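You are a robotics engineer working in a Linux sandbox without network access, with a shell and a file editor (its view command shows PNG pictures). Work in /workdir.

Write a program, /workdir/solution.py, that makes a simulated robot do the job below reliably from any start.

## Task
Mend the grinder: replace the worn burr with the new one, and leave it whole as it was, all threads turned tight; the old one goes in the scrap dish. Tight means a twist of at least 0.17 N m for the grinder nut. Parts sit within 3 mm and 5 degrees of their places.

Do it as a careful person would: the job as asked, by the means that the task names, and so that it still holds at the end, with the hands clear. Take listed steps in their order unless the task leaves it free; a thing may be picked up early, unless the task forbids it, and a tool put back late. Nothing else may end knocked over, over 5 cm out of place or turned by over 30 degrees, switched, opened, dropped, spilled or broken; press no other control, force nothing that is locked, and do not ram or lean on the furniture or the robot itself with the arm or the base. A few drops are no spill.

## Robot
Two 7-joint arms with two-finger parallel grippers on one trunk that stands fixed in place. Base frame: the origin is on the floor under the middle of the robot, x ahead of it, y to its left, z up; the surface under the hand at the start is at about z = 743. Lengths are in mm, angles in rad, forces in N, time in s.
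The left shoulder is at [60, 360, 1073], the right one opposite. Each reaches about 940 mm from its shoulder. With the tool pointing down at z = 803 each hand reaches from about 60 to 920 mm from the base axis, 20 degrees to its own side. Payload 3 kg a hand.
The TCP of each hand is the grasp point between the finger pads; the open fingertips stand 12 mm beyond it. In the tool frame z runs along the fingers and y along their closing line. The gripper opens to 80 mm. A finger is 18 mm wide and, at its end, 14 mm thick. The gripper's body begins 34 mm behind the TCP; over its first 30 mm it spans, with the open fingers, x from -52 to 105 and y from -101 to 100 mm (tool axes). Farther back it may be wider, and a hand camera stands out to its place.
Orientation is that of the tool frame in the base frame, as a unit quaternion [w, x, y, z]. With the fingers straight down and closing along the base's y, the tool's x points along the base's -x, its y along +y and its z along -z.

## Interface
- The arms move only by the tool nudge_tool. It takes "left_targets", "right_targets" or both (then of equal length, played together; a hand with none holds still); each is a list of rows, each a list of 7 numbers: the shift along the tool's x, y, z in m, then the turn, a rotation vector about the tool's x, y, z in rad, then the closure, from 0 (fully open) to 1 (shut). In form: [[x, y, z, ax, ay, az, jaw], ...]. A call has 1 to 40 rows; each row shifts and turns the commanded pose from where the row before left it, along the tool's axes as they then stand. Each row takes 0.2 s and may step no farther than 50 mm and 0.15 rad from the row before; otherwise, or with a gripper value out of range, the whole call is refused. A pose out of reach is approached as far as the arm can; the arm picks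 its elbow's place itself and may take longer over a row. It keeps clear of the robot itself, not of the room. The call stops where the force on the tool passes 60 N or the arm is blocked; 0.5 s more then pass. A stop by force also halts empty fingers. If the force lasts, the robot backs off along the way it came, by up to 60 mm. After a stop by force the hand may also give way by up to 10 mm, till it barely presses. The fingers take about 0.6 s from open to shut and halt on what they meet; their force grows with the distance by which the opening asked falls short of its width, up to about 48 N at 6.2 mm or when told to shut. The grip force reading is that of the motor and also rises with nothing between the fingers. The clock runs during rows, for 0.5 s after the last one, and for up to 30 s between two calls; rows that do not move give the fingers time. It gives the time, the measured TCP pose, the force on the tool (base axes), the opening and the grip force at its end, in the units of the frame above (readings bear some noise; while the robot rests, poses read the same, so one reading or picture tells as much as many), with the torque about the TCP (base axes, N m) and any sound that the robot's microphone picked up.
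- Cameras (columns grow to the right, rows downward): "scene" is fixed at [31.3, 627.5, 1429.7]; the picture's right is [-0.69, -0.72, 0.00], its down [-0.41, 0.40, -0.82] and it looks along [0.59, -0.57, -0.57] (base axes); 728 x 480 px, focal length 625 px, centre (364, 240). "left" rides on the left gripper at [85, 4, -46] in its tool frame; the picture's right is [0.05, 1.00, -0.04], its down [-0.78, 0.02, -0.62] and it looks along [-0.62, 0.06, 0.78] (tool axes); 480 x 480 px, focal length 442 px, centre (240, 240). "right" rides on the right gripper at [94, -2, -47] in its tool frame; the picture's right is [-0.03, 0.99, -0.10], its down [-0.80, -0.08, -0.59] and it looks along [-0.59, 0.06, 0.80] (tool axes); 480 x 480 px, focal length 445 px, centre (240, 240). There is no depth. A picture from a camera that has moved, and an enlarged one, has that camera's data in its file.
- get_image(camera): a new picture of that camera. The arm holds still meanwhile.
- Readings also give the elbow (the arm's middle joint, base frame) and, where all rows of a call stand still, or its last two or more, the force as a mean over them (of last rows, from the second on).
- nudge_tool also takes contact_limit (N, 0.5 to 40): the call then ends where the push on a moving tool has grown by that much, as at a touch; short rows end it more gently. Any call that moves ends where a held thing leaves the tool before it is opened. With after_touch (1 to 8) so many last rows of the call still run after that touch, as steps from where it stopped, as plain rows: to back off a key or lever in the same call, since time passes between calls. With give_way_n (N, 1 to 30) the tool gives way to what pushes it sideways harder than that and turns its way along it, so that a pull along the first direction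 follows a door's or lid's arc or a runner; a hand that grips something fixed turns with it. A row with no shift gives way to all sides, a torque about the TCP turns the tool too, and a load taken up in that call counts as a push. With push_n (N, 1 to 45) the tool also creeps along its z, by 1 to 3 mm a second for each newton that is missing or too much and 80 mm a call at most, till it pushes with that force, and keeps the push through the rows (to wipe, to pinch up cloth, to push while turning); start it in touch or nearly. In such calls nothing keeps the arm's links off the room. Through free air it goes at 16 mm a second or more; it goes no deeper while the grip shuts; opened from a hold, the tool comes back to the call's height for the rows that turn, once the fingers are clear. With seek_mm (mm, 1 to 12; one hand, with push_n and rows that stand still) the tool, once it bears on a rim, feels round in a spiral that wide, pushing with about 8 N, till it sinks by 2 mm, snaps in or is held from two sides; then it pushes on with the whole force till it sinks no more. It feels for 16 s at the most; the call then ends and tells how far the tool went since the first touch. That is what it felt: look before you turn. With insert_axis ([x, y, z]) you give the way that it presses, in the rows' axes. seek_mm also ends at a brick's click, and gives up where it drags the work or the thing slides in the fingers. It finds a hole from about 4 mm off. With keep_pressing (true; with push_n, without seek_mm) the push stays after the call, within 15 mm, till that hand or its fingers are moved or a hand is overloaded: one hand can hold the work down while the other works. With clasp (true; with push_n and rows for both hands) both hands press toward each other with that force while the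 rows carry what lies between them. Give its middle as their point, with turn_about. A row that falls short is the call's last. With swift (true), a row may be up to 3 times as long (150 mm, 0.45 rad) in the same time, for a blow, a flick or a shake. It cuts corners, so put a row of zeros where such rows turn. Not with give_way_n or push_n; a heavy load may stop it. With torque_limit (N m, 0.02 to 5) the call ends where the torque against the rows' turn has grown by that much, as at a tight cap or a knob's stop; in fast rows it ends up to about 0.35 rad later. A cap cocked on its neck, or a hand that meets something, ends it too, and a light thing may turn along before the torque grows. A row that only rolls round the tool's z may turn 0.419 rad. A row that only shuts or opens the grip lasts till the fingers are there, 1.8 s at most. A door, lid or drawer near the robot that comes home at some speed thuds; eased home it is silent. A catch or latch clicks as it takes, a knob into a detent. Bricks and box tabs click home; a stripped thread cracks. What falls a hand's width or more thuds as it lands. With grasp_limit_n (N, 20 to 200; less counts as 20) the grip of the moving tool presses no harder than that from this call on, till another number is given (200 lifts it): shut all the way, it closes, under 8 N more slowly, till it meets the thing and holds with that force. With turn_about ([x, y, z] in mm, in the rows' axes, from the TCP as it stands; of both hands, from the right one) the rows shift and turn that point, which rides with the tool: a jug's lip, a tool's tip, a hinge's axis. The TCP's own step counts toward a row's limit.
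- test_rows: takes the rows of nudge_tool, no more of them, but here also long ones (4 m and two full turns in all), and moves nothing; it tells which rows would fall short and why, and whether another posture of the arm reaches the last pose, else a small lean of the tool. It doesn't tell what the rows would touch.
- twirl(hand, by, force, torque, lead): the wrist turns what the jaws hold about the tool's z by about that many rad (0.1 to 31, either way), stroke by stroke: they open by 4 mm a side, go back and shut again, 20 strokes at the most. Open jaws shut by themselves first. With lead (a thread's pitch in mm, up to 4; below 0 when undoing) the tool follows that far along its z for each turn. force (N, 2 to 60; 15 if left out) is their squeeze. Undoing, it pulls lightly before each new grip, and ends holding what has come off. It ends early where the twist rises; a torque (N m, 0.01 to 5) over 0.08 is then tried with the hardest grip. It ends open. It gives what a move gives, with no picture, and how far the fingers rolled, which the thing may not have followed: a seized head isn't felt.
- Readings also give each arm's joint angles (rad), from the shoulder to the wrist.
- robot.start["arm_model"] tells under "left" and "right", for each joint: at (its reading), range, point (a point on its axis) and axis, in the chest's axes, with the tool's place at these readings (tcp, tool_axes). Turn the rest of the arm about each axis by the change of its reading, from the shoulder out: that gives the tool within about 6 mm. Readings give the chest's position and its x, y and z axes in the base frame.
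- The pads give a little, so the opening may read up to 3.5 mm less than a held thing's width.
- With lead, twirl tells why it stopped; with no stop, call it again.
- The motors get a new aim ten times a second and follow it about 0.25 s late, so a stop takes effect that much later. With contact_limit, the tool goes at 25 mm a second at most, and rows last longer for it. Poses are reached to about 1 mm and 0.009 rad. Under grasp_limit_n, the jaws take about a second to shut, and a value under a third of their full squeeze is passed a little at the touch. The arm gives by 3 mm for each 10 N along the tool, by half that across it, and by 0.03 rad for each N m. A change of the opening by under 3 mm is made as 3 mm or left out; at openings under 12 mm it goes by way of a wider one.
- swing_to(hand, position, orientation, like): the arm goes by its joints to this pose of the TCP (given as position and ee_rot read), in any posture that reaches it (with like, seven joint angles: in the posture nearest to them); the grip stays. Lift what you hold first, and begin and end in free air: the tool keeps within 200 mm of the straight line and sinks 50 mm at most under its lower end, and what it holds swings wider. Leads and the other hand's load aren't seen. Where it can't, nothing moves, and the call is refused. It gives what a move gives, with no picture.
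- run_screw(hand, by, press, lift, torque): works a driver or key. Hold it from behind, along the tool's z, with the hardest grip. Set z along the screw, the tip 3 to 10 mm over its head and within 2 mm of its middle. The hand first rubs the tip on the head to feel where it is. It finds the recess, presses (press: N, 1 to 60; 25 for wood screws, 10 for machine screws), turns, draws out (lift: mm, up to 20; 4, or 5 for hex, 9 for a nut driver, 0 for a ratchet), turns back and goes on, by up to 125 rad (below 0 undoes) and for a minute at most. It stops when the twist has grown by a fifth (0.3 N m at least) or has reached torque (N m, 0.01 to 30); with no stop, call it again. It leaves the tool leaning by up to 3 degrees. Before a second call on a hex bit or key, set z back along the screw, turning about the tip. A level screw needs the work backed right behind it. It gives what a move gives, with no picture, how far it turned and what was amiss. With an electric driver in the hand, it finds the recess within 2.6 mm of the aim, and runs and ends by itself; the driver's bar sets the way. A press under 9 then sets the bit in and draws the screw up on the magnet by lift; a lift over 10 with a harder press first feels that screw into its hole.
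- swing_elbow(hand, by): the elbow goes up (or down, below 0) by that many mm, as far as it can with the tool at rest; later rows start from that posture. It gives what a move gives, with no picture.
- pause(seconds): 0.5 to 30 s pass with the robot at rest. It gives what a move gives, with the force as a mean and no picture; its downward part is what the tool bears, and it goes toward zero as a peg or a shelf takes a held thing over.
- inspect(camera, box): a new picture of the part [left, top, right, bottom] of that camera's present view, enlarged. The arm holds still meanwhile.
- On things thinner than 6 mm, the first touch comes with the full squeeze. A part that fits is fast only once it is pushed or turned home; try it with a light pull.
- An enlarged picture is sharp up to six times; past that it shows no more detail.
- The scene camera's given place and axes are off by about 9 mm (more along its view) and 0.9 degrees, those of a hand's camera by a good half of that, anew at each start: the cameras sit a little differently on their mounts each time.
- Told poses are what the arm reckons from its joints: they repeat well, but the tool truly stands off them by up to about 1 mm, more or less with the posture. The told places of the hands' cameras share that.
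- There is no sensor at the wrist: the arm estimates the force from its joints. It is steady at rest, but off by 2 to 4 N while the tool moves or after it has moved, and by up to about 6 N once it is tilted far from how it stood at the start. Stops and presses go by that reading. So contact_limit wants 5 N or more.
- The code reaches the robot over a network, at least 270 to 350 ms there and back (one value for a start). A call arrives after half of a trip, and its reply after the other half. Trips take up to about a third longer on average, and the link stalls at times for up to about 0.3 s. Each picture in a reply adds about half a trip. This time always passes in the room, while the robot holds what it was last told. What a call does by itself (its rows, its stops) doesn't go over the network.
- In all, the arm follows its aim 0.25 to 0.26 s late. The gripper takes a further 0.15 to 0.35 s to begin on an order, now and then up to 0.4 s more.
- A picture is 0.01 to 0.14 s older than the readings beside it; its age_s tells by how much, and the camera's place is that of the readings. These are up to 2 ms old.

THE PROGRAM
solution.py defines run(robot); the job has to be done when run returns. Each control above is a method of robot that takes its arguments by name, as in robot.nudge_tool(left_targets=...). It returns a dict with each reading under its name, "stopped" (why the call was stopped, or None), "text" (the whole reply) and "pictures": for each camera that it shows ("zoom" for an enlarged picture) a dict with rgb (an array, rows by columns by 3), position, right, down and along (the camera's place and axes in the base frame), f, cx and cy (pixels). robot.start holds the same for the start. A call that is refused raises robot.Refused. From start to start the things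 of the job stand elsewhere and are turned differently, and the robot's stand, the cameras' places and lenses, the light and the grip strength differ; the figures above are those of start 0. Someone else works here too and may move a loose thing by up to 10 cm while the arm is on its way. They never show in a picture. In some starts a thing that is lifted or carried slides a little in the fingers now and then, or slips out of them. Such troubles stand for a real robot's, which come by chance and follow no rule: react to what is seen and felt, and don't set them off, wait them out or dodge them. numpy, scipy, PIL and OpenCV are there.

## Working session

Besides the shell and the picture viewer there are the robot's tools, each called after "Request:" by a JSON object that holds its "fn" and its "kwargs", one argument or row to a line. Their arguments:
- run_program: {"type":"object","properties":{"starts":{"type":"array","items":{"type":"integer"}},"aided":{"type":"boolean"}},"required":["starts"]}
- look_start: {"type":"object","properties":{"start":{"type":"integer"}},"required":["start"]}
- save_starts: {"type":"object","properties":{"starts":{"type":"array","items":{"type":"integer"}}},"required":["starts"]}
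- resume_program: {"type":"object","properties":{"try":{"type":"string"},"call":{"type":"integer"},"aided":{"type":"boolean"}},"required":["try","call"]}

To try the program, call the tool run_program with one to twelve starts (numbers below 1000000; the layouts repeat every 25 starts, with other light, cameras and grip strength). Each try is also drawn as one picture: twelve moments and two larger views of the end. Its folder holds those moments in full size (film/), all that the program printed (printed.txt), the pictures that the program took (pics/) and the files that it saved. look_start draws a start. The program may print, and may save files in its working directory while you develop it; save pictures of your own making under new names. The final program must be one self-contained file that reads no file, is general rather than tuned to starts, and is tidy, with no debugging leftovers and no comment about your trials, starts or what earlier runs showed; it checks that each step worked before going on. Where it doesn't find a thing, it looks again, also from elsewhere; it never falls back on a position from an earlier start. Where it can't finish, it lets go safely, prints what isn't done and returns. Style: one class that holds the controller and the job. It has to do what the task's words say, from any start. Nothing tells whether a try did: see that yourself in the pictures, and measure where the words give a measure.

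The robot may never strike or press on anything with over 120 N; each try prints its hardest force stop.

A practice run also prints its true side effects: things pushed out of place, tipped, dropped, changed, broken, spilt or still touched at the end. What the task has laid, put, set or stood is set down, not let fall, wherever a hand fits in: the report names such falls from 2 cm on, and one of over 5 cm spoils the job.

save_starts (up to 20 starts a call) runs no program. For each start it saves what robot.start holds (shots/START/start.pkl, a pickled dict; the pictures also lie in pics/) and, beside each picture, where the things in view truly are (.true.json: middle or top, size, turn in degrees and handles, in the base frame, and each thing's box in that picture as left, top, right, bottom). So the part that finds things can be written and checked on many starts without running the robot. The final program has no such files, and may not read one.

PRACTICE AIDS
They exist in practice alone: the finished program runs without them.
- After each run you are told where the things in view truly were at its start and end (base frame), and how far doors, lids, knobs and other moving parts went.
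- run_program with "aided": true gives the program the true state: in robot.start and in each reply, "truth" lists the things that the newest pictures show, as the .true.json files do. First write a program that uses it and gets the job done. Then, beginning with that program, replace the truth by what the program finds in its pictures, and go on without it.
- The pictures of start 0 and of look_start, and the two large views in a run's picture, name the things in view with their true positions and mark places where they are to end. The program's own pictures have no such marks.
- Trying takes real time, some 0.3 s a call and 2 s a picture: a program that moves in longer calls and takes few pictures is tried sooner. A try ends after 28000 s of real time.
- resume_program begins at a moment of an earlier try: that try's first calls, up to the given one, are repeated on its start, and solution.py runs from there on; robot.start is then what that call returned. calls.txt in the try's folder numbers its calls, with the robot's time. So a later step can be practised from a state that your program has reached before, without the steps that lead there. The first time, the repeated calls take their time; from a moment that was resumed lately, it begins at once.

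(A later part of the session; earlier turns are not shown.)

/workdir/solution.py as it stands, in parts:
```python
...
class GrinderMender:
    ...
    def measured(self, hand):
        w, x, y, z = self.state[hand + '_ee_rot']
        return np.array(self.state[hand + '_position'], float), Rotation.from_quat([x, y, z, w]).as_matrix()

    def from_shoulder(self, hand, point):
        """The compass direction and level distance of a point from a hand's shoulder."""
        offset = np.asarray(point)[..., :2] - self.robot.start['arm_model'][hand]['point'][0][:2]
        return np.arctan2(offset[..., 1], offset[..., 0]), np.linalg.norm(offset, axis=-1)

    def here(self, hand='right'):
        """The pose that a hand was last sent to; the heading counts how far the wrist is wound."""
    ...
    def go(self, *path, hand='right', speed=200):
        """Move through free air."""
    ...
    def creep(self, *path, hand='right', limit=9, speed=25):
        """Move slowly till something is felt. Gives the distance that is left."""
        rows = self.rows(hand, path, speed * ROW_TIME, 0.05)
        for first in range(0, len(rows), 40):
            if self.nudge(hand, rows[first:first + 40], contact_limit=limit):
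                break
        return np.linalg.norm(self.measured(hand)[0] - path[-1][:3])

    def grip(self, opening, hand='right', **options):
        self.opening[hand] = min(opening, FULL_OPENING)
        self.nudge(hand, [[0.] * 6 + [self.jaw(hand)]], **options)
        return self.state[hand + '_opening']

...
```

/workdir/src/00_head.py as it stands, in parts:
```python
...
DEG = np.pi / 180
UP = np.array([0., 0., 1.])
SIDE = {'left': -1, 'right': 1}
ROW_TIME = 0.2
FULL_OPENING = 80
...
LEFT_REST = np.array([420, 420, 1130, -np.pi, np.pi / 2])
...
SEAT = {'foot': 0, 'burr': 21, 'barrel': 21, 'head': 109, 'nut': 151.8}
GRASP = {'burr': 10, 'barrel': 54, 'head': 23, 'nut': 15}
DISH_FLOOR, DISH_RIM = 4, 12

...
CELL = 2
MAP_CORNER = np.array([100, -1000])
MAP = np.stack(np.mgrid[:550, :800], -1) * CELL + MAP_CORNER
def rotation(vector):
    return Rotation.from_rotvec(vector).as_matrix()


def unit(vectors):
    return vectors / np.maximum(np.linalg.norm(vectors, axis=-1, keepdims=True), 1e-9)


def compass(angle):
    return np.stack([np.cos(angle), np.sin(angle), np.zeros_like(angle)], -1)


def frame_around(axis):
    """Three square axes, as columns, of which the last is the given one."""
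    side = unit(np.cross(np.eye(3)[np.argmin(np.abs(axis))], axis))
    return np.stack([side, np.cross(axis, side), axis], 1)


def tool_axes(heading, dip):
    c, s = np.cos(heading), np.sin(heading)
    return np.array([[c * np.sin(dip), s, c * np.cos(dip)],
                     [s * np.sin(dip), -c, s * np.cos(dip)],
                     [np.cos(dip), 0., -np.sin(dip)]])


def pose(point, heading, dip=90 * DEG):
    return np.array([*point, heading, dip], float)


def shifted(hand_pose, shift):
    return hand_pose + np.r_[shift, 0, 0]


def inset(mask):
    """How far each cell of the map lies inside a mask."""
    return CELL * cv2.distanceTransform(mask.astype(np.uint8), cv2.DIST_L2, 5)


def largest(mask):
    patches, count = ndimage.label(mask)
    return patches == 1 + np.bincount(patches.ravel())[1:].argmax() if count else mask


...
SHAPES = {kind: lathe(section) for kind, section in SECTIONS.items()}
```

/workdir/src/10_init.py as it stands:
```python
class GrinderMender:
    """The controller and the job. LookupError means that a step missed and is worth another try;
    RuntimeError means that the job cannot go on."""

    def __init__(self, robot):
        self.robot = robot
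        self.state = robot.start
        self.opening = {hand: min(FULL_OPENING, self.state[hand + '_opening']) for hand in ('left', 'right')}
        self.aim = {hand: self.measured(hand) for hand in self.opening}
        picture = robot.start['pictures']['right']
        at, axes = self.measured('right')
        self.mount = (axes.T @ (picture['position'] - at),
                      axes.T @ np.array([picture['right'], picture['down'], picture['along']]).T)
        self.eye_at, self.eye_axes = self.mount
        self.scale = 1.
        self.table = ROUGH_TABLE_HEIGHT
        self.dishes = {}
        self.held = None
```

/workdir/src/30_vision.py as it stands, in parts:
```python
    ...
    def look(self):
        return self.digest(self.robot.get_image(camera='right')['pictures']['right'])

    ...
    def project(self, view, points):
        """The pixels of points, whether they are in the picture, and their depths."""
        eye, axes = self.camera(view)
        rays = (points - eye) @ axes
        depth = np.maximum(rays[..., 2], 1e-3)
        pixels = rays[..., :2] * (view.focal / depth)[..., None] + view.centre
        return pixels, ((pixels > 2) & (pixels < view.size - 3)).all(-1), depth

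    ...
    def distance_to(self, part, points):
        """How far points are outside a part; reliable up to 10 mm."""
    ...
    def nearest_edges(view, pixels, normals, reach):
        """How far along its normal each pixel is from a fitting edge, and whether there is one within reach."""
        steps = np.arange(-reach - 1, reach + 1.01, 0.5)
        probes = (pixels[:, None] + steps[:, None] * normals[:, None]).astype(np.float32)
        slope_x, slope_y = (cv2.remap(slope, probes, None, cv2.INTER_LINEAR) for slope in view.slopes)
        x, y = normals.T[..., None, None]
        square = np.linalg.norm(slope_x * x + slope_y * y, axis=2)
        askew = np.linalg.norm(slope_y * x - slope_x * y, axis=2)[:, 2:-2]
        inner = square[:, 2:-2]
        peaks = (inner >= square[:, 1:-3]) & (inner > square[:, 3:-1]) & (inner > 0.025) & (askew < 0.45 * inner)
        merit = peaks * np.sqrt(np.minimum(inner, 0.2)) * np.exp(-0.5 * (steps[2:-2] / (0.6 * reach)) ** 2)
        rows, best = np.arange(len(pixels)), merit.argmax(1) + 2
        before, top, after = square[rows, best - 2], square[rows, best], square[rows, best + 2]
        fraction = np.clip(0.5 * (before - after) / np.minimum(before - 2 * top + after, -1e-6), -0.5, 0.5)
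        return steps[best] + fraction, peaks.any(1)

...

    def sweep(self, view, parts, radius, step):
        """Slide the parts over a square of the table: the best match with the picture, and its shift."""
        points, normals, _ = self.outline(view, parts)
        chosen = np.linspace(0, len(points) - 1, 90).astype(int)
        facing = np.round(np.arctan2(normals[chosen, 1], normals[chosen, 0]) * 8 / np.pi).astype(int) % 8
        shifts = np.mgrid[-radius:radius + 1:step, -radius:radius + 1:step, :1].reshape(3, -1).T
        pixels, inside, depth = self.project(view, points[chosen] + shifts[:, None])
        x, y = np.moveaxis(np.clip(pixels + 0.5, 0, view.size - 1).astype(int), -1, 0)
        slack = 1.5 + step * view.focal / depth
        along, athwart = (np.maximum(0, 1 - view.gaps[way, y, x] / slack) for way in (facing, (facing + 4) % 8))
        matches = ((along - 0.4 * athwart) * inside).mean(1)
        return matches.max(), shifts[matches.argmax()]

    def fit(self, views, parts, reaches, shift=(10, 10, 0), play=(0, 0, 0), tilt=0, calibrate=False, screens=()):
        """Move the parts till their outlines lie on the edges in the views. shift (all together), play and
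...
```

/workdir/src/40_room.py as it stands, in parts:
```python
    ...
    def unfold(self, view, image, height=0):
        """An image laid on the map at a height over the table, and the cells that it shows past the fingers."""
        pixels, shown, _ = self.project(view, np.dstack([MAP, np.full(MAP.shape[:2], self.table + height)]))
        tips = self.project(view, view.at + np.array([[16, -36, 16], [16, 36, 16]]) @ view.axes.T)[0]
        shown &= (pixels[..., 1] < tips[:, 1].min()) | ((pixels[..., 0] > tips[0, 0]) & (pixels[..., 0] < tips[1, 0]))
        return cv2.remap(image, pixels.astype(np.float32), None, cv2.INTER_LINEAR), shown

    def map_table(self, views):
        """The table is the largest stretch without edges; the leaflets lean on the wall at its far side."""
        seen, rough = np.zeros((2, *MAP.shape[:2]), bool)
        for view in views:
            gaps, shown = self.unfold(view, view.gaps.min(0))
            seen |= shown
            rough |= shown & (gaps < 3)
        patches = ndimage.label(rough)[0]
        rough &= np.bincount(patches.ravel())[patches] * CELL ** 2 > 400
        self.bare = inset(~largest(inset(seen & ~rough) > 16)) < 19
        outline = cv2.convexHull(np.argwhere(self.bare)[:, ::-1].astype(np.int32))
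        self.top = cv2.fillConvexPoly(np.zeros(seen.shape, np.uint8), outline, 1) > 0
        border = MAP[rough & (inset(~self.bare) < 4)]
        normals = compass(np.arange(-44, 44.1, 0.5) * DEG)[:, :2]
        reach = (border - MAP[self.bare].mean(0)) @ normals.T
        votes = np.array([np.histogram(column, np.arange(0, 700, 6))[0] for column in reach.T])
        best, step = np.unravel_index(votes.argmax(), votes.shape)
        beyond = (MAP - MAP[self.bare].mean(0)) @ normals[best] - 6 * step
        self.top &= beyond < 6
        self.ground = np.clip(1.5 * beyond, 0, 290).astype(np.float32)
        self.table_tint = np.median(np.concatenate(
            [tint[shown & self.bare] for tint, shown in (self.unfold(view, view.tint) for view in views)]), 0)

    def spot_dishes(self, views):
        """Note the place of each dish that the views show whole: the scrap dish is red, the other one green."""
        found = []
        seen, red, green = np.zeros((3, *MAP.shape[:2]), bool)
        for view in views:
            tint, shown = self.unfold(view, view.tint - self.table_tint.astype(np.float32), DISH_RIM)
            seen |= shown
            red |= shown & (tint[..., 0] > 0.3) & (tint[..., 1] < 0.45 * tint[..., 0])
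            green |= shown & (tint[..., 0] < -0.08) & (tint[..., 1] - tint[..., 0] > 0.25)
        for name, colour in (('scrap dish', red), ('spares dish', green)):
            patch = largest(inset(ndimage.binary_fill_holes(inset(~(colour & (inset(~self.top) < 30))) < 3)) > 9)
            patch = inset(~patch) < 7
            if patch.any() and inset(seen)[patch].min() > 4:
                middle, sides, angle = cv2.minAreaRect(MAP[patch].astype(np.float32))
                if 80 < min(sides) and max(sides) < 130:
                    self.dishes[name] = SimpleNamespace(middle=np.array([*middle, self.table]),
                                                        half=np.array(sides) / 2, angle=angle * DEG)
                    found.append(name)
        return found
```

```bash
cd /workdir && python - <<'EOF'
p='/workdir/src/00_head.py'; s=open(p).read()
s=s.replace("""GRASP = {'burr': 10, 'barrel': 54, 'head': 23, 'nut': 15}
""","""GRASP = {'burr': 13, 'barrel': 55, 'head': 24, 'nut': 15}
# The dips at which the hand fits beside or over the shaft, and those for work on the table.
SHAFT_DIP = {'burr': 22 * DEG, 'barrel': 10 * DEG, 'head': 90 * DEG, 'nut': 90 * DEG}
BURR_DIPS = np.array([26, 32, 38, 44, 50]) * DEG
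ALL_DIPS = np.array([6, 12, 22, 27, 32, 38, 46, 60, 75, 90, 100, 110, 120]) * DEG
PITCH = 1.08
STROKE = 1.4
TIGHT = 0.25
BACK_OFF = 75
SURVEY = [(700, -330), (430, -330), (430, 40), (700, 40)]
WIDER_SURVEY = [(560, 180), (560, -150), (560, -620)]
""")
s=s.replace('''def inset(mask):''','''def backed(hand_pose, distance=BACK_OFF):
    return shifted(hand_pose, -distance * tool_axes(*hand_pose[3:])[:, 2])


def box(low, high, spacing):
    """Points all over the faces of a box."""
    points = np.stack(np.meshgrid(*[np.linspace(a, b, int((b - a) / spacing) + 2) for a, b in zip(low, high)]), -1)
    return points[((points == low) | (points == high)).any(-1)]


FINGER = np.r_[box((-9, 0, -10), (9, 14, 12), 4), box((-10, 6, -34), (10, 24, -14), 6)]
PALM = np.r_[box((-16, -101, -65), (16, 101, -35), 7), box((-28, -101, -125), (28, 101, -70), 10),
             box((-52, -17, -90), (-28, 17, -50), 7), box((25, -6, -112), (95, 6, -85), 10),
             box((-13, -13, -13), (13, 13, 13), 7) @ rotation([0, 34 * DEG, 0]) + (103, 0, -69),
             box((-50, -75, -170), (50, 75, -125), 14), box((-55, -135, -270), (55, 135, -175), 14)]


def hand_points(hand_pose, opening):
    finger = FINGER + (0, opening / 2, 0)
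    return hand_pose[:3] + np.r_[finger, finger * (1, -1, 1), PALM] @ tool_axes(*hand_pose[3:]).T


def cells(points):
    index = np.clip((points[..., :2] - MAP_CORNER) / CELL + 0.5, 0, np.array(MAP.shape[:2]) - 1).astype(int)
    return index[..., 0], index[..., 1]


def square(radius, step):
    return np.mgrid[-radius:radius + 1:step, -radius:radius + 1:step, :1].reshape(3, -1).T.astype(float)


def inset(mask):''')
open(p,'w').write(s)
p='/workdir/src/30_vision.py'; s=open(p).read()
s=s.replace('''    def sweep(self, view, parts, radius, step):
        """Slide the parts over a square of the table: the best match with the picture, and its shift."""
''','''    def sweep(self, view, parts, shifts):
        """Try the parts at many shifts: the best match with the picture, and its shift."""
''').replace("        shifts = np.mgrid[-radius:radius + 1:step, -radius:radius + 1:step, :1].reshape(3, -1).T\n","")
s=s.replace("square = np","sheer = np").replace("square[","sheer[")
open(p,'w').write(s)
p='/workdir/src/10_init.py'; s=open(p).read()
s=s.replace("        self.dishes = {}\n        self.held = None\n","""        self.table_tint = np.zeros(2)
        self.top = np.ones(MAP.shape[:2], bool)
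        self.ground = np.zeros(MAP.shape[:2], np.float32)
        self.things, self.dishes = {}, {}
        self.lost = {}
        self.held = None
        self.steadying = None
""")
open(p,'w').write(s)
p='/workdir/src/40_room.py'; s=open(p).read()
a=s.index("        self.bare = inset"); b=s.index("    def spot_dishes")
s=s[:a]+"""        bare = inset(~largest(inset(seen & ~rough) > 12)) < 15
        offsets = MAP - MAP[bare].mean(0)
        normals = compass(np.arange(-44, 44.1, 0.5) * DEG)[:, :2]
        border = offsets[rough & (inset(~bare) < 4)] @ normals.T
        votes = np.array([np.histogram(column, np.arange(0, 700, 6))[0] for column in border.T])
        best, step = np.unravel_index(votes.argmax(), votes.shape)
        beyond, sideways = offsets @ normals[best] - 6 * step - 3, offsets @ (normals[best, ::-1] * (-1, 1))
        self.top = ((beyond < 5) & (beyond > np.percentile(beyond[bare], 0.5) - 6)
                    & (sideways < sideways[bare].max() + 4) & (sideways > sideways[bare].min() - 100))
        self.ground = np.clip(1.5 * beyond, 0, 290).astype(np.float32)
        self.table_tint = np.median(np.concatenate(
            [tint[shown & bare] for tint, shown in (self.unfold(view, view.tint) for view in views)]), 0)

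"""+s[b:]
s=s.replace("(inset(~self.top) < 30)","(inset(~self.top) < 40)")
s+='''    def skin(self, part):
        return part.base + self.scale * part.shape.skin @ frame_around(part.axis).T

    @staticmethod
    def depth_in(dish, points):
        """How far inside a dish's outline points lie."""
        sides = compass(dish.angle + np.array([0, 90 * DEG]))[:, :2]
        return (dish.half - np.abs((points[..., :2] - dish.middle[:2]) @ sides.T)).min(-1)

    def floor_under(self, point):
        return self.table + DISH_FLOOR * any(self.depth_in(dish, point) > 0 for dish in self.dishes.values())

    def heights(self, margin, without=(), hand='right'):
        """How high things stand over the table on each cell of the map, widened by a margin."""
        heights = self.ground.copy()
        for dish in self.dishes.values():
            depth = self.depth_in(dish, MAP)
            heights[depth > 0] = DISH_RIM
            heights[depth > 6] = DISH_FLOOR
        clouds = [self.skin(part) for name, part in self.things.items() if name not in without]
        if self.steadying is not None and hand == 'right':
            clouds.append(hand_points(self.steadying, FULL_OPENING))
        for points in clouds:
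            np.maximum.at(heights, cells(points), points[:, 2] - self.table)
        return cv2.dilate(heights, cv2.getStructuringElement(cv2.MORPH_ELLIPSE, (2 * (margin // CELL) + 1,) * 2))

    def clearance(self, points, heights):
        return (points[:, 2] - self.table - heights[cells(points)]).min()

    def route(self, stops, hand):
        """Poses, a row apart, that lead through the stops and over whatever stands in the way."""
        load = self.held if hand == 'right' else None
        heights = self.heights(16, hand=hand)
        path = [self.here(hand)]
        for stop in stops:
            change = stop - path[-1]
            count = np.ceil(max(np.linalg.norm(change[:3]) / 10, np.hypot(*change[3:]) / 0.05, 1))
            path += list(np.linspace(path[-1], stop, int(count) + 1)[1:])
        path = np.array(path)
        needed = path[:, 2].copy()
        for i, between in enumerate(path):
            points = hand_points(between, load.width if load else FULL_OPENING)
            if load:
                points = np.r_[points, self.skin(self.carried(between))[::5]]
            needed[i] += max(0, 28 - self.clearance(points, heights))
        places = np.arange(len(path))
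        lifted = path.copy()
        lifted[:, 2] = (needed - 16 * np.abs(places - places[:, None])).max(1)
        path = np.r_[path[:1], lifted, path[-1:]]
        change = np.diff(path, axis=0)
        among_things = path[1:, 2] < self.table + 130
        times = np.r_[0, np.cumsum(np.max([np.linalg.norm(change[:, :3], axis=1) / (130 if load else 190),
                                           np.hypot(change[:, 3], change[:, 4]) / 0.62,
                                           -change[:, 2] * among_things / 70], 0) + 1e-6)]
        moments = np.linspace(0, times[-1], int(times[-1] / ROW_TIME) + 2)[1:]
        return np.stack([np.interp(moments, times, column) for column in path.T], 1)

    def travel(self, goal, hand='right', then=()):
        """Go to a pose in free air, provided that the poses to be taken from there are in reach too."""
        start = self.here(hand)
        bearing, distance = self.from_shoulder(hand, goal)
        easy = np.r_[(goal[:3] - compass(bearing) * (distance - 500))[:2], max(start[2], goal[2])]
        for stops in ([goal], [pose(easy, *start[3:]), pose(easy, *goal[3:]), goal]):
            path = self.route(stops, hand)
            if self.in_reach([*path[::len(path) // 24 + 2], goal, *then], hand):
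                self.go(*path, hand=hand)
                return True
        return False

    def headings(self, point, dip, step=15):
        """The headings in which the right arm can hold its hand at a point without winding itself up."""
        low, high = (np.interp(dip, [46 * DEG, 90 * DEG], ends) for ends in ([30, 90], [325, 350]))
        return self.from_shoulder('right', point)[0] + np.arange(low, high + 1, step) * DEG

    def strain(self, hand_pose, hand='right'):
        """How awkward a pose is for the arm: wound up, stretched or cramped."""
        bearing, _ = self.from_shoulder(hand, hand_pose)
        wound = SIDE[hand] * (hand_pose[3] - bearing) / DEG - np.interp(hand_pose[4] / DEG, [35, 90], [60, 180])
        wrist = backed(hand_pose, 207)
        stretch = np.hypot(self.from_shoulder(hand, wrist)[1], wrist[2] - self.state['chest position'][2])
        return abs(wound) / 60 + max(0, (stretch - 710) / 45) ** 2 + max(0, (400 - stretch) / 45) ** 2

'''
open(p,'w').write(s)
EOF
cat > src/50_finding.py <<'EOF'
    # ---------------------------------------------------------------- finding things

    def view_pose(self, target, distance, turn, dip):
        heading = self.from_shoulder('right', target)[0] + turn * DEG
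        eye = distance * self.eye_axes[:, 2] + self.eye_at
        return pose(target - tool_axes(heading, dip * DEG) @ eye, heading, dip * DEG)

    def look_at(self, target, distance, turns=(180,), dips=(60, 70, 80, 90)):
        """Look at a point from the first of the given sides that the arm reaches with ease."""
        poses = [self.view_pose(target, distance, turn, dip) for turn in turns for dip in dips]
        for view_pose in sorted(poses, key=lambda view_pose: max(self.strain(view_pose), 3)):
            if self.travel(view_pose):
                return self.look()
        return None

    def survey(self, places):
        for place in places:
            view = self.look_at(np.array([*place, self.table]), 490)
            if view:
                yield view

    def whole_grinder(self, base):
        return [self.part(kind, base + UP * SEAT[kind] * self.scale) for kind in ('foot', 'barrel', 'head', 'nut')]

    def tiles(self, view, size):
        """The middles of the squares of the table in which a view shows anything at all."""
        gaps, shown = self.unfold(view, view.gaps.min(0))
        busy = (inset(~(shown & (gaps < 2) & self.top)) < 0.6 * size)[::size // CELL, ::size // CELL]
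        return [np.array([*place, self.table]) for place in MAP[::size // CELL, ::size // CELL][busy]]

    def brownness(self, view, part):
        pixels, inside, _ = self.project(view, self.skin(part))
        x, y = pixels[inside].astype(int).T
        return np.median((view.tint[y, x] - self.table_tint).min(1)) if inside.any() else 0

    def glimpse(self, view, build):
        """Search a whole view for the parts that build puts at a place: likely finds, with their agreement."""
        matches = [(*self.sweep(view, build(tile), square(44, 4)), tile) for tile in self.tiles(view, 80)]
        finds = []
        for _, shift, tile in sorted(matches, key=lambda match: -match[0])[:5]:
            parts = build(tile + shift)
            self.fit([view], parts, [4, 3, 2, 2])
            finds.append((self.agreement(view, parts), parts))
        return finds

    def calibrate(self, base, far_views):
        """Look at the grinder from several sides. That gives its place and size, the height of the table,
        and how the camera truly sits on the hand."""
        parts, views = self.whole_grinder(base), []
        for height, distance, turns, dips in ((90, 340, (180,), (90,)), (125, 190, (345,), (90,)),
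                                              (125, 190, (230,), (90,)), (125, 190, (115,), (90,)),
                                              (90, 245, (60, 45), (8, 25))):
            view = self.look_at(parts[0].base + UP * height, distance, turns, dips)
            if view:
                match, view.error = self.sweep(view, parts, square(44, 2))
                if match < 0.4:
                    return False
                views.append(view)
        near = len(views)
        for view in far_views:
            match, error = self.sweep(view, parts, square(30, 2))
            if match > 0.55:
                views.append(SimpleNamespace(**{**vars(view), 'error': error}))
        self.fit(views, parts, [16, 14, 12, 10, 8, 6, 5, 4, 3, 3, 2, 2, 2],
                 shift=(15, 15, 10), play=(0.5, 0.5, 0.3), calibrate=True)
        if near < 4 or any(self.agreement(view, parts) < 0.5 or np.abs(view.error).max() > 2 for view in views[:near]):
            (self.eye_at, self.eye_axes), self.scale = self.mount, 1.
            return False
        self.table = parts[0].base[2]
        self.things = {part.kind: part for part in parts}
        self.things['worn burr'] = self.part('burr', parts[0].base + UP * SEAT['burr'] * self.scale)
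        return True

    def get_bearings(self):
        """Find the table, the grinder and the dishes."""
        for places in (SURVEY, WIDER_SURVEY + SURVEY, SURVEY[::-1] + WIDER_SURVEY):
            views = list(self.survey(places))
            self.map_table(views)
            finds = [(agreement, parts) for view in views for agreement, parts in self.glimpse(view, self.whole_grinder)
                     if self.brownness(view, parts[1]) > 0.12 and inset(~self.top)[cells(parts[0].base)] < 20]
            if finds:
                parts = max(finds, key=lambda find: find[0])[1]
                self.things = {part.kind: part for part in parts}
                if self.calibrate(parts[0].base, views):
                    self.map_table(views)
                    self.spot_dishes(views)
                    return
        raise RuntimeError('the grinder was not found')

    def seat_error(self, part):
        """How far a part is from its place in the grinder: sideways and upward."""
        offset = part.base - self.things['foot'].base
        return np.hypot(*offset[:2]), offset[2] - SEAT[part.kind] * self.scale

    def on_shaft(self, part):
        return np.linalg.norm((self.middle(part) - self.things['foot'].base)[:2]) < 14

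    def seated(self, part):
        sideways, upward = self.seat_error(part)
        return sideways < 3.5 and abs(upward) < 3 and part.axis[2] > np.cos(5 * DEG)

    def stack(self):
        return [part for part in self.things.values() if self.on_shaft(part)]

    def spot(self, view, parts, radius=30, **freedom):
        """Find parts in a view near where they are thought to be, and note their place."""
        trial = [self.part(part.kind, part.base, part.axis) for part in parts]
        screens = [self.carried(self.here())] if self.held else []
        shift = self.sweep(view, trial, square(radius, 2))[1]
        for part in trial:
            part.base += shift
        self.fit([view], trial, [6, 4, 3, 2, 2], screens=screens, **freedom)
        if self.agreement(view, trial, screens) < 0.5:
            return False
        for part, found in zip(parts, trial):
            part.base, part.axis = found.base, found.axis
        return True

    def view_of(self, part):
        """A near view of a part: from where the hand is, if that will do."""
        at, axes = self.measured('right')
        sight = (self.middle(part) - at) @ axes - self.eye_at
        distance = 230 + 0.5 * part.shape.height
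        if np.linalg.norm(sight) < distance + 40 and unit(sight) @ self.eye_axes[:, 2] > np.cos(16 * DEG):
            return self.look()
        turn = np.clip((self.here()[3] - self.from_shoulder('right', part.base)[0]) / DEG, 100, 260)
        return self.look_at(self.middle(part), distance, (turn, 180), (85, 95)) or self.look()

    def find_stack(self):
        """Find the foot and what is on its shaft."""
        foot, stack = self.things['foot'], self.stack()
        if self.spot(self.view_of(foot), stack, 60, play=(0.7, 0.7, 0.3)):
            return

        def build(base):
            return [self.part(part.kind, part.base - foot.base + base, part.axis) for part in stack]

        for view in self.survey([foot.base[:2]] + SURVEY):
            agreement, found = max(self.glimpse(view, build), key=lambda find: find[0], default=(0, None))
            if agreement > 0.5:
                for part, place in zip(stack, found):
                    part.base = place.base
                if self.spot(self.view_of(foot), stack, play=(0.7, 0.7, 0.3)):
                    return
        raise RuntimeError('the grinder no longer stands in view')

    def find_dish(self, name):
        if name in self.dishes:
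            view = self.look_at(self.dishes[name].middle, 340, (100, 60, 180))
            if view and name in self.spot_dishes([view]):
                return
        for view in self.survey(SURVEY[::-1] + WIDER_SURVEY):
            if name in self.spot_dishes([view]):
                return
        raise RuntimeError(f'the {name} was not found')

    def resting(self, kind, place, axis):
        """A part that rests on the table or in a dish, with its middle over a place."""
        part = self.part(kind, place, axis)
        part.base[:2] += (place - self.middle(part))[:2]
        part.base[2] += self.floor_under(place) - self.skin(part)[:, 2].min()
        return part

    def guesses(self, name, view, places, radius):
        """The likeliest ways in which a part rests near one of the places or on the shaft, best first."""
        kind, foot = name.split()[-1], self.things['foot']
        others = list(self.things.values())
        trials = []
        for place in places:
            shifts = square(radius, 3)
            for other in others:
                shifts = shifts[np.linalg.norm((place + shifts - self.middle(other))[:, :2], axis=1) > 25]
            for axis in [UP, -UP, *compass(np.arange(0, 360, 20) * DEG)] if len(shifts) else []:
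                match, shift = self.sweep(view, [self.resting(kind, place, axis)], shifts)
                trials.append((match, self.resting(kind, place + shift, axis)))
        parts = [part for _, part in sorted(trials, key=lambda trial: -trial[0])[:12]]
        for axis in (UP, -UP):
            part = self.resting(kind, foot.base, axis)
            lifts = np.arange(SEAT[kind], 164, 2.)[:, None, None] * UP * self.scale
            part.base += self.sweep(view, [part], (lifts + square(6, 2)).reshape(-1, 3))[1]
            parts.append(part)
        rated = []
        for part in parts:
            self.fit([view], [part], [5, 4, 3, 2, 2], shift=(10, 10, 1), tilt=0.15, screens=others)
            if (self.brownness(view, part) > 0.15) == (kind in ('barrel', 'head')) or name == 'worn burr':
                rated.append((self.agreement(view, [part], others), part))
        return sorted(rated, key=lambda guess: -guess[0])

    def confirm(self, name, guess):
        """Look at a guess closely from two sides, and note how the part lies if it is there."""
        middle, others = self.middle(guess), list(self.things.values())
        distance = 170 + guess.shape.height
        views = [self.look_at(middle, distance, (turn,), (85, 95)) for turn in (120, 240)]
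        views = [view for view in views if view]
        rated = []
        for view in views:
            for _, part in self.guesses(name, view, [middle], 24)[:4]:
                for trial in (part, self.part(part.kind, 2 * self.middle(part) - part.base, -part.axis)):
                    self.fit(views, [trial], [12, 9, 6, 4, 3, 2, 2], shift=(10, 10, 5), tilt=0.2, screens=others)
                    rated.append((np.mean([self.agreement(view, [trial], others) for view in views]), trial))
        agreement, part = max(rated, key=lambda trial: trial[0], default=(0, None))
        if agreement > 0.55:
            self.spot_dishes(views)
            self.things[name] = part
            del self.lost[name]
        return name in self.things

    def hunt(self, name):
        """Search for a part that is not where it was thought to be: there first, then all over the table."""
        for view in self.survey([self.lost[name][:2]] + SURVEY + WIDER_SURVEY):
            self.spot_dishes([view])
            tried = []
            for agreement, guess in self.guesses(name, view, self.tiles(view, 90), 48):
                middle = self.middle(guess)
                if agreement > 0.55 and len(tried) < 2 and all(np.linalg.norm(middle - old) > 30 for old in tried):
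                    if self.confirm(name, guess):
                        return
                    tried.append(middle)
        raise RuntimeError(f'the {name} was not found')

    def find(self, name):
        """Look where a part is now."""
        if name in self.things:
            part = self.things[name]
            view = self.view_of(part)
            if self.on_shaft(part):
                others = [other for other in self.stack() if other is not part]
                seen = (self.spot(view, self.stack(), play=(0.7, 0.7, 1.5))
                        and self.agreement(view, [part], others) > 0.45)
            else:
                self.spot_dishes([view])
                seen = self.spot(view, [part])
            if not seen:
                self.lost[name] = self.middle(self.things.pop(name))
        if name in self.lost:
            self.find_stack()
            self.hunt(name)
        return self.things[name]

EOF
cat > src/60_handling.py <<'EOF'
    # ---------------------------------------------------------------- handling parts

    def carried(self, hand_pose):
        """Where the held part would be with the hand at a pose."""
        axes = tool_axes(*hand_pose[3:])
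        return self.part(self.held.kind, hand_pose[:3] + axes @ self.held.base, axes @ self.held.axis)

    def check_hold(self):
        if 'left the tool' in (self.state['stopped'] or '') or self.state['right_opening'] < 0.6 * self.held.width:
            name, self.held = self.held.name, None
            self.lost[name] = self.measured('right')[0]
            raise LookupError(f'the {name} slipped out of the fingers')

    def width(self, part):
        return 2 * part.shape.radius * self.scale

    @staticmethod
    def rest_cost(name, lean):
        """How bad it is to let a part go at a lean: upright is best, and on its side is half way there."""
        lean = np.arccos(np.cos(lean)) / DEG
        rests = {0: 0, 90: 5, 180: 0 if name == 'worn burr' else 10}
        nearest = min(rests, key=lambda rest: abs(rest - lean))
        return rests[nearest] + (abs(lean - nearest) / 13) ** 2

    def grasps(self, name, dips, without=()):
        """Poses in which the fingers fit round a part, each with a cost."""
        part = self.things[name]
        near, far = (self.heights(margin, (name, *without)) for margin in (4, 14))
        on_end = abs(part.axis[2]) > np.cos(15 * DEG)
        slack = {'burr': 12, 'nut': 4}.get(part.kind, 8) if on_end else 8
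        levels = [GRASP[part.kind]] + [80] * (part.kind == 'barrel' and len(dips) > 1)
        skin = self.skin(part)
        for level in levels:
            point = part.base + part.axis * self.scale * (level if part.axis[2] > -0.5 else part.shape.height - level)
            for dip in dips:
                headings = self.headings(point, dip)
                if not on_end:
                    along = np.arctan2(part.axis[1], part.axis[0]) + np.pi * np.arange(-1, 4)
                    headings = along[(along > headings[0]) & (along < headings[-1])]
                for heading in headings:
                    grasp = pose(point, heading, dip)
                    way_in = [hand_points(backed(grasp, back), self.width(part) + 12) for back in (0, 7, 15, 40, 75)]
                    lift = max(0, 2.5 - self.clearance(np.concatenate(way_in), near))
                    palm = way_in[0][2 * len(FINGER):] + UP * lift
                    if lift <= slack and self.distance_to(part, palm).min() > 1.5:
                        grasp[2] += lift
                        crowded = self.clearance(palm, far) < 3
                        yield self.strain(grasp) + 0.25 * lift + crowded, grasp

    def pick(self, name, dips, cost=lambda grasp: 0):
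        """Take hold of a part in the best way that fits. Tells whether there was one."""
        part = self.things[name]
        options = sorted(((own + cost(grasp), grasp) for own, grasp in self.grasps(name, dips)), key=lambda o: o[0])
        self.opening['right'] = min(self.width(part) + 12, FULL_OPENING)
        for _, grasp in options[:6]:
            if self.travel(backed(grasp), then=[grasp]):
                self.close_on(name, grasp)
                return True
        return False

    def close_on(self, name, grasp):
        """From just before a grasp: look once more, go in and shut the fingers."""
        part = self.things[name]
        before = self.middle(part)
        if self.on_shaft(part):
            seen = self.spot(self.look(), self.stack(), 16, play=(0.7, 0.7, 0))
        else:
            seen = self.spot(self.look(), [part], 16)
        moved = self.middle(part) - before
        if not seen or np.linalg.norm(moved) > 6:
            raise LookupError(f'the {name} is not where it was')
        grasp = shifted(grasp, moved)
        self.go(backed(grasp, 22 + part.shape.radius), speed=60)
        if self.creep(grasp) > 2 and self.creep(grasp) > 3:
            raise LookupError(f'the hand met something on its way to the {name}')
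        width = self.grip(0)
        if not 0.7 * self.width(part) < width < self.width(part) + 4:
            raise LookupError(f'the fingers missed the {name}')
        at, axes = self.measured('right')
        base, axis = (part.base - at) @ axes, part.axis @ axes
        self.held = SimpleNamespace(name=name, kind=part.kind, width=width,
                                    base=base * (1, 0, 1), axis=unit(axis * (1, 0, 1)))
        del self.things[name]

    def let_go(self, part):
        """Open the fingers, note where the part should have come to rest, and draw back."""
        name, self.held = self.held.name, None
        self.things[name] = part
        self.grip(self.width(part) + 12)
        self.go(backed(self.here()), speed=70)

    def over_shaft(self, height, heading, dip):
        """The pose that has the middle of the held part's underside on the shaft's axis, at a height."""
        return pose(self.things['foot'].base + UP * height - tool_axes(heading, dip) @ self.held.base, heading, dip)

    def shaft_top(self):
        return SHAPES['foot'].height * self.scale

    def lift_off(self):
        """Draw the held part straight up, till it is well clear of the shaft."""
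        start = self.here()
        rise = self.table + self.shaft_top() + 28 - self.skin(self.carried(start))[:, 2].min()
        self.go(shifted(start, UP * max(rise, 0)), speed=60)

    def free_spots(self):
        """Places on the bare table where a part is in nobody's way, each with a cost."""
        foot = self.things['foot'].base
        edge, room = inset(self.top), inset(self.heights(2) <= self.ground + 4)
        offsets = MAP - foot[:2]
        behind, beside = offsets @ -compass(self.lane)[:2], np.abs(offsets @ compass(self.lane + 90 * DEG)[:2])
        tall = self.held.kind == 'barrel'
        in_lane = (behind > 0) & (behind < (400 if tall else 230)) & (beside < (190 if tall else 150))
        reach = self.from_shoulder('right', MAP)[1]
        cost = (np.linalg.norm(MAP - self.here()[:2], axis=2) / 150 + np.maximum(0, 160 - edge) / 30
                + np.maximum(0, 150 - room) / 30 + np.maximum(0, np.abs(reach - 560) - 120) / 25 + 8 * in_lane
                + 4 * (behind < 40) + 4 * (np.linalg.norm(offsets, axis=2) < 180))
        cost[(edge < 55) | (room < 55)] = np.inf
        cost, places = cost[::15, ::15].ravel(), MAP[::15, ::15].reshape(-1, 2)
        return [(cost[i], np.array([*places[i], self.table])) for i in np.argsort(cost)[:10] if np.isfinite(cost[i])]

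    def releases(self, spots):
        """Poses from which the held part can be set down on one of the spots, each with a cost."""
        near, far = self.heights(4), self.heights(14)
        start, name = self.here(), self.held.name
        leans = {dip: np.arccos(np.clip(self.carried(pose(UP, 0, dip)).axis[2], -1, 1)) for dip in [start[4], *ALL_DIPS]}
        for dip in sorted(leans, key=lambda dip: self.rest_cost(name, leans[dip]))[:8]:
            for spot_cost, spot in spots:
                for heading in self.headings(spot, dip, 20):
                    release = pose(spot, heading, dip)
                    part = self.carried(release)
                    release[:3] += self.resting(part.kind, spot, part.axis).base - part.base
                    points = hand_points(release, self.width(part) + 12)
                    way_out = np.r_[points, points + backed(release)[:3] - release[:3]]
                    drop = max(0, 2 - self.clearance(way_out, near))
                    if drop < 10:
                        release[2] += drop
                        awkward = part.axis @ compass(self.from_shoulder('right', spot)[0] + 45 * DEG) > 0.6
                        yield (spot_cost + self.rest_cost(name, leans[dip]) + self.strain(release) + 0.4 * drop
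                               + 2 * (self.clearance(way_out + UP * drop, far) < 1) + 4 * awkward
                               + abs(heading - start[3]) / 4), release

    def set_down(self, spots):
        """Carry the held part to the best of the spots and lower it till it rests there."""
        for _, release in sorted(self.releases(spots), key=lambda option: option[0])[:8]:
            if self.travel(shifted(release, UP * 28), then=[release]):
                if self.creep(shifted(release, -UP * 2), limit=7) > 6:
                    self.creep(shifted(release, -UP * 2), limit=7)
                part = self.carried(self.here())
                axis = unit(part.axis * (UP if abs(part.axis[2]) > 0.7 else 1 - UP))
                return self.let_go(self.resting(part.kind, self.middle(part), axis))
        raise LookupError(f'there is no room to set the {self.held.name} down')

    def hover(self, heading):
        """Bring the held part over the shaft, upright."""
        dip = self.here()[4]
        seat = self.over_shaft(SEAT[self.held.kind] * self.scale, heading, SHAFT_DIP[self.held.kind])
        if not self.travel(self.over_shaft(self.shaft_top() + 28, heading, dip), then=[seat]):
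            raise LookupError('the shaft is out of reach')
        if dip > 80 * DEG and not self.spot(self.look(), self.stack(), 16, play=(0.7, 0.7, 0)):
            raise LookupError('the grinder is not where it was')

    def slide_on(self):
        """Lower the held part down the shaft into its place, feeling round where it catches."""
        kind = self.held.kind
        foot = self.things['foot'].base
        heading = self.from_shoulder('right', foot)[0] + np.pi if kind == 'head' else self.side_heading()
        self.hover(heading)
        dip, seat, top = self.here()[4], SEAT[kind] * self.scale, self.shaft_top()
        self.feel_down(self.over_shaft(top - 25, heading, dip), 5, 1.8 if kind == 'head' else 5)
        if kind != 'head':
            self.creep(self.over_shaft(seat + 40, heading, SHAFT_DIP[kind]), limit=12)
        part = self.carried(self.here())
        sag = part.base[2] - self.skin(part)[:, 2].min()
        self.feel_down(self.over_shaft(seat + sag - 2.5, heading, SHAFT_DIP[kind]), 6, 1.8, must=False)
        self.let_go(self.part(kind, self.things['foot'].base + UP * seat))

    def feel_down(self, goal, enough, spread, must=True):
        """Lower the hand to a goal; where the load catches on the way, lift it a little and try beside."""
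        for offset in [0 * UP, *spread * compass(goal[3] + np.array([0, 180, 90, 270]) * DEG), 0 * UP]:
            aim = shifted(goal, offset)
            if offset.any() or self.state['stopped']:
                self.go(shifted(self.here(), UP * 3), np.r_[aim[:2], self.here()[2] + 3, aim[3:]], speed=25)
            if self.creep(aim, limit=8) < enough:
                return
        if must:
            raise LookupError(f'the {self.held.name} does not go onto the shaft')

    def side_heading(self):
        """The heading in which the right hand best gets at the bottom of the shaft."""
        foot = self.things['foot'].base
        heights = self.heights(8, [name for name, part in self.things.items() if self.on_shaft(part)])

        def cost(heading):
            low = pose(foot + UP * 36, heading, SHAFT_DIP['burr'])
            points = np.concatenate([hand_points(backed(low, back), FULL_OPENING) for back in (0, 40, BACK_OFF)])
            return self.strain(low) + max(0, 4 - self.clearance(points, heights))

        return min(self.headings(foot, SHAFT_DIP['burr'], 5), key=cost)

EOF
cat > src/70_nut.py <<'EOF'
    # ---------------------------------------------------------------- the nut

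    def steady(self):
        """Take the barrel's waist with the left hand and press the grinder onto the table."""
        barrel = self.things['barrel']
        waist = barrel.base + UP * GRASP['barrel'] * self.scale
        aside = self.view_pose(waist, 300, 60, 40)
        if not self.travel(aside) or not self.spot(self.look(), self.stack(), 16, play=(0.7, 0.7, 0)):
            raise LookupError('the grinder is not where it was')
        heights = self.heights(8, [name for name, part in self.things.items() if self.on_shaft(part)], 'left')

        def cost(hold):
            points = np.concatenate([hand_points(backed(hold, back), FULL_OPENING) for back in (0, 30, 60, 90)])
            return self.strain(hold, 'left') + max(0, 10 - self.clearance(points, heights)) + 10 * hold[4]

        bearing = self.from_shoulder('left', waist)[0]
        holds = [pose(waist, bearing - turn * DEG, dip * DEG) for turn in range(30, 111, 8) for dip in (3, 8)]
        self.opening['left'] = FULL_OPENING
        for hold in sorted(holds, key=cost)[:6]:
            if self.travel(backed(hold, 90), 'left', then=[hold]):
                break
        else:
            raise RuntimeError('the left hand cannot reach the grinder')
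        self.steadying = backed(hold, 90)
        if not self.spot(self.look(), self.stack(), 6, play=(0.7, 0.7, 0)):
            raise LookupError('the grinder is not where it was')
        hold[:2] = barrel.base[:2]
        self.steadying = hold
        self.go(backed(hold, 50), hand='left', speed=60)
        if self.creep(hold, hand='left') > 3 and self.creep(hold, hand='left') > 3:
            raise LookupError('the left hand met something on its way to the barrel')
        if self.grip(0, 'left') < 0.6 * self.width(barrel):
            raise LookupError('the left hand missed the barrel')
        idle = self.state['left_ft_force'][2]
        for _ in range(6):
            missing = 24 - (self.state['left_ft_force'][2] - idle)
            if missing < 3:
                break
            self.nudge('left', self.rows('left', [shifted(self.here('left'), -UP * min(0.3 * missing, 3))], 2, 0.05))

    def stop_steadying(self):
        if self.steadying is not None:
            self.nudge('left', self.rows('left', [np.r_[self.here('left')[:2], self.steadying[2:]]], 3, 0.05))
            self.grip(FULL_OPENING, 'left')
            self.go(backed(self.here('left'), 90), hand='left', speed=70)
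            self.steadying = None
            self.travel(LEFT_REST, 'left')

    def roll(self, angle, opening, sink=0., rows=4):
        """Rows that turn the right hand about its own axis; a positive angle tightens."""
        return [[0., 0., round(sink / rows / 1000, 4), 0., 0., round(angle / rows, 4), 1 - opening / FULL_OPENING]] * rows

    def new_grip(self, heading, height):
        """Rows that open the fingers, turn them to a heading at a height, and shut them on the nut again."""
        start, loose = self.here(), 2 * SHAPES['nut'].radius * self.scale + 10
        return (self.roll(0, loose, rows=1) + self.roll(start[3] - heading, loose, start[2] - height)
                + self.roll(0, 0, rows=1))

    def nut_comes_up(self):
        """After a light pull: whether the hand has risen with the nut, and does so on a longer pull too."""
        if self.aim['right'][0][2] - self.measured('right')[0][2] > 1.5:
            return False
        self.nudge('right', self.roll(0, 0, -4, 2))
        return self.aim['right'][0][2] - self.measured('right')[0][2] < 2

    def unscrew(self):
        """Undo the nut stroke by stroke, till it comes up with the fingers."""
        self.steady()
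        nut = self.things['nut']
        first = self.steadying[3] + 2 * np.pi - STROKE / 2
        grasp = pose(nut.base + UP * (GRASP['nut'] + 0.5), first)
        self.opening['right'] = self.width(nut) + 12
        if not self.travel(backed(grasp), then=[grasp]):
            raise RuntimeError('the right hand cannot reach the nut')
        self.close_on('nut', grasp)
        hold, self.held, self.things['nut'] = self.held, None, nut
        rise = PITCH * self.scale * STROKE / (2 * np.pi)
        rows = []
        for stroke in range(1, 60):
            if self.nudge('right', rows + self.roll(-STROKE, 0, -rise) + self.roll(0, 0, -3, 1)):
                raise LookupError(f"undoing the nut was stopped: {self.state['stopped']}")
            if self.state['right_opening'] < 0.6 * hold.width:
                raise LookupError('the fingers missed the nut')
            if self.nut_comes_up():
                self.held = hold
                del self.things['nut']
                return
            nut.base[2] += rise
            rows = self.new_grip(first, grasp[2] + stroke * rise)
        raise LookupError('the nut does not come off')

    def screw_on(self):
        """Set the held nut on the shaft, run it down and turn it tight."""
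        first = self.steadying[3] + 2 * np.pi + STROKE / 2
        self.hover(first)
        width, foot = self.held.width, self.things['foot'].base
        lowest = self.things['head'].base[2] + SHAPES['head'].height * self.scale + GRASP['nut']
        height = foot[2] + self.shaft_top() - 1 + GRASP['nut']
        self.creep(pose([*foot[:2], height + 20], first))
        for _ in range(2):
            if self.creep(pose([*foot[:2], height - 5], first), limit=8, speed=15) < 8:
                break
        self.nudge('right', self.roll(0, 0, 2.5, 1) + self.roll(STROKE, 0))
        self.held = None
        nut = self.things['nut'] = self.part('nut', [*foot[:2], height - GRASP['nut']])
        self.tighten(first, height, lowest, width)

    def tighten(self, first, height, lowest, width):
        sink = PITCH * self.scale * STROKE / (2 * np.pi)
        for stroke in range(60):
            height = max(lowest, height - sink)
            self.things['nut'].base[2] = height - GRASP['nut']
            self.nudge('right', self.new_grip(first, height))
            if self.state['right_opening'] < 0.6 * width:
                raise LookupError('the nut is not on the shaft')
            idle = self.state['right_ft_torque'][2]
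            press = self.roll(0, 0, 2.5, 1) if stroke < 5 else []
            if press:
                self.nudge('right', press + self.roll(STROKE, 0, sink))
            else:
                self.nudge('right', self.roll(STROKE, 0, sink, 5), torque_limit=TIGHT)
            if idle - self.state['right_ft_torque'][2] > TIGHT:
                self.tight = True
                break
        self.grip(width + 12)
        self.go(backed(self.here()), speed=70)

EOF
cat > src/80_job.py <<'EOF'
    # ---------------------------------------------------------------- the job

    def upright(self, part):
        return part.axis[2] > np.cos(6 * DEG)

    def take_off(self, name):
        """Take a part off the shaft."""
        part = self.things[name]
        if name == 'nut':
            self.unscrew()
        elif not self.pick(name, [SHAFT_DIP[part.kind]]):
            raise LookupError(f'the hand does not get at the {name}')
        self.lift_off()

    def take_up(self, name):
        """Take a loose part so that it can be set down as nearly upright as may be."""
        part = self.things[name]
        dips = ALL_DIPS[ALL_DIPS > (0 if name == 'barrel' else 30 * DEG)]

        def cost(grasp):
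            lean = np.arctan2(part.axis @ compass(grasp[3]), part.axis[2])
            return min(self.rest_cost(name, lean + dip - grasp[4]) for dip in dips)

        if not self.pick(name, ALL_DIPS, cost):
            raise LookupError(f'the hand does not get at the {name}')

    def lay_aside(self, name):
        if self.on_shaft(self.find(name)):
            self.take_off(name)
            self.set_down(self.free_spots())
            self.stop_steadying()
            return False
        return True

    def scrap(self, name):
        self.find_dish('scrap dish')
        part = self.find(name)
        dish = self.dishes['scrap dish']
        if self.depth_in(dish, self.middle(part)) > 20:
            return True
        if self.on_shaft(part):
            self.take_off(name)
        else:
            self.take_up(name)
        self.set_down([(0, dish.middle)])
        return False

    def put_on(self, name):
        if name in self.things and not self.on_shaft(self.things[name]):
            self.find_stack()
        part = self.find(name)
        if self.on_shaft(part):
            if self.seated(part):
                return True
            self.take_off(name)
            self.set_down(self.free_spots())
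            return False
        if name == 'nut' and self.upright(part):
            self.steady()
        dips = BURR_DIPS if part.kind == 'burr' else [SHAFT_DIP[part.kind]]
        if not self.upright(part) or not self.pick(name, dips, lambda grasp: 4 * grasp[4]):
            self.stop_steadying()
            self.take_up(name)
            self.set_down(self.free_spots())
        elif name == 'nut':
            self.screw_on()
            self.stop_steadying()
        else:
            self.slide_on()
        return False

    def recover(self):
        """After a miss: put down what is held, and draw both hands back."""
        if self.held:
            if self.on_shaft(self.carried(self.here())):
                self.lift_off()
            self.set_down(self.free_spots())
        else:
            self.grip(max(self.state['right_opening'] + 12, 40))
            if self.here()[2] < self.table + 200:
                self.creep(backed(self.here(), 45), limit=20)
        self.stop_steadying()

    def persist(self, step, name):
        """Repeat a step till looking shows that it is done."""
        for _ in range(12):
            try:
                if step(name):
                    return
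            except LookupError as miss:
                print(f'Trying again: {miss}.')
                self.recover()
        raise RuntimeError('it did not work in several tries')

    def mend(self):
        steps = [(self.lay_aside, 'nut'), (self.lay_aside, 'head'), (self.lay_aside, 'barrel'),
                 (self.scrap, 'worn burr'), (self.put_on, 'new burr'),
                 (self.put_on, 'barrel'), (self.put_on, 'head'), (self.put_on, 'nut')]
        self.go(LEFT_REST, hand='left')
        self.get_bearings()
        self.lane = self.side_heading()
        self.lost['new burr'] = self.dishes['spares dish'].middle
        for step, name in steps:
            self.persist(step, name)

EOF
cat > src/99_run.py <<'EOF'

def run(robot):
    GrinderMender(robot).mend()
EOF
cat > dev/tail.py <<'EOF'

# ======================================================================= development hooks
import pickle, time, traceback, sys, copy
TRUE = {'foot': 'grinder foot', 'barrel': 'grinder barrel', 'head': 'grinder head', 'nut': 'grinder nut', 'worn burr': 'worn burr', 'new burr': 'burr'}
np.set_printoptions(suppress=True, linewidth=250, precision=1, floatmode='fixed')
class Spy:
    def __init__(s, robot): s._r = robot; s.start = robot.start; s.Refused = robot.Refused; s.n = 0; s.m = None; s.T = {}; s.t = 0; s.take(robot.start)
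    def take(s, r):
        s.t = r.get('time_s', s.t)
        for t in r.get('truth') or []:
            o = s.T.get(t['name']); s.T[t['name']] = t
            if s.m and o and 'centre' in t and 'leaf' not in t['name'] and (np.abs(np.subtract(o['centre'], t['centre'])).max() > 1.5 or abs(o['tilt'] - t['tilt']) > 2):
                s.m.log('    TRUE', t['name'], t['centre'], 'tilt', t['tilt'], 'yaw', t['yaw'])
    def __getattr__(s, name):
        def call(**kw):
            r = getattr(s._r, name)(**kw); s.n += 1; s.take(r); return r
        return call
class Dev(GrinderMender):
    def __init__(s, robot):
        s.f = open('log.txt', 'w'); spy = Spy(robot); super().__init__(spy); spy.m = s; s.saves = {}
    def log(s, *a): print(f'#{s.robot.n} {s.robot.t:.0f}s', *a, file=s.f, flush=True)
    def nudge(s, h, rows, **o):
        who = [f.name for f in traceback.extract_stack()[-5:-1] if f.name != 'wrap']
        try: return super().nudge(h, rows, **o)
        finally:
            r = s.state; p = s.measured(h)[0]
            extra = [l[:150] for l in r['text'].split('\n') if not l.startswith(('left_', 'right_', 'time_s', 'chest')) and l != r['stopped'] and 'joints allow' not in l]
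            s.log('      .', '>'.join(who[-2:]), h[0], len(rows), p - UP * s.table, (s.here(h)[3:] / DEG).round().astype(int), 'e', p - s.aim[h][0], 'F', np.array(r[h + '_ft_force']), 'Tz', r[h + '_ft_torque'][2], 'op', r[h + '_opening'], 'J', np.array(r[h + '_joint angles']), 'STOP ' + r['stopped'][:90] if r['stopped'] else '', *extra)
    def err(s, name):
        t = s.robot.T.get(TRUE[name]); p = s.things.get(name)
        if p is None: return f'{name}: none'
        return f"{name} {s.middle(p)} tilt {np.degrees(np.arccos(np.clip(p.axis[2],-1,1))):.0f}" + (f" err {s.middle(p) - t['centre']} truetilt {t['tilt']}" if t else '')
    def agreement(s, *a):
        s.last = super().agreement(*a); return s.last
    def spot(s, view, parts, *a, **k):
        ok = super().spot(view, parts, *a, **k)
        s.log('    spot', ok, round(s.last, 2), ' | '.join(s.err(n) for n, p in s.things.items() if any(p is q for q in (parts[0], parts[-1])))); return ok
    def in_reach(s, path, hand='right'):
        ok = super().in_reach(path, hand)
        if not ok: s.log('    not in reach', hand, path[-1][:3], path[-1][3:] / DEG)
        return ok
    def snapshot(s):
        s.saves[s.robot.n] = copy.deepcopy({k: v for k, v in vars(s).items() if k not in ('robot', 'f', 'saves', 'state')})
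def hook(name):
    fn = getattr(GrinderMender, name)
    def wrap(s, *a, **k):
        label = [x for x in a if isinstance(x, str)]
        if name in ('lay_aside', 'scrap', 'put_on'): s.snapshot(); s.log('==', name, *label)
        try: r = fn(s, *a, **k)
        except Exception as e: s.log('  !!', name, *label, repr(e)); raise
        s.log('  ', name, *label, '->', s.err(label[0]) if name in ('find', 'confirm') else r if isinstance(r, (bool, list)) else ''); return r
    setattr(Dev, name, wrap)
for _n in 'lay_aside scrap put_on calibrate find confirm hunt pick set_down slide_on steady unscrew screw_on recover spot_dishes find_stack'.split(): hook(_n)
def run(robot):
    m = Dev(robot); t0 = time.time()
    try:
        if 'RESUME' in globals(): RESUME(m)
        else: m.mend()
    except Exception: m.log(traceback.format_exc()); print(traceback.format_exc()[-600:])
    finally:
        m.log('END scale', m.scale, 'table', m.table, 'eye', m.eye_at - m.mount[0], 'real', time.time() - t0); m.snapshot()
        pickle.dump(dict(saves=m.saves, start=robot.start), open('state.pkl', 'wb'))
EOF
cat > dev/build.sh <<'EOF'
#!/bin/sh
cd /workdir
if [ "$1" = final ]; then cat src/[0-9]*.py > solution.py; else cat src/[0-8]*.py dev/tail.py $1 > solution.py; fi
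python -m py_compile solution.py && wc -l solution.py
EOF
chmod +x dev/build.sh; dev/build.sh
```

```text
1300 solution.py
```

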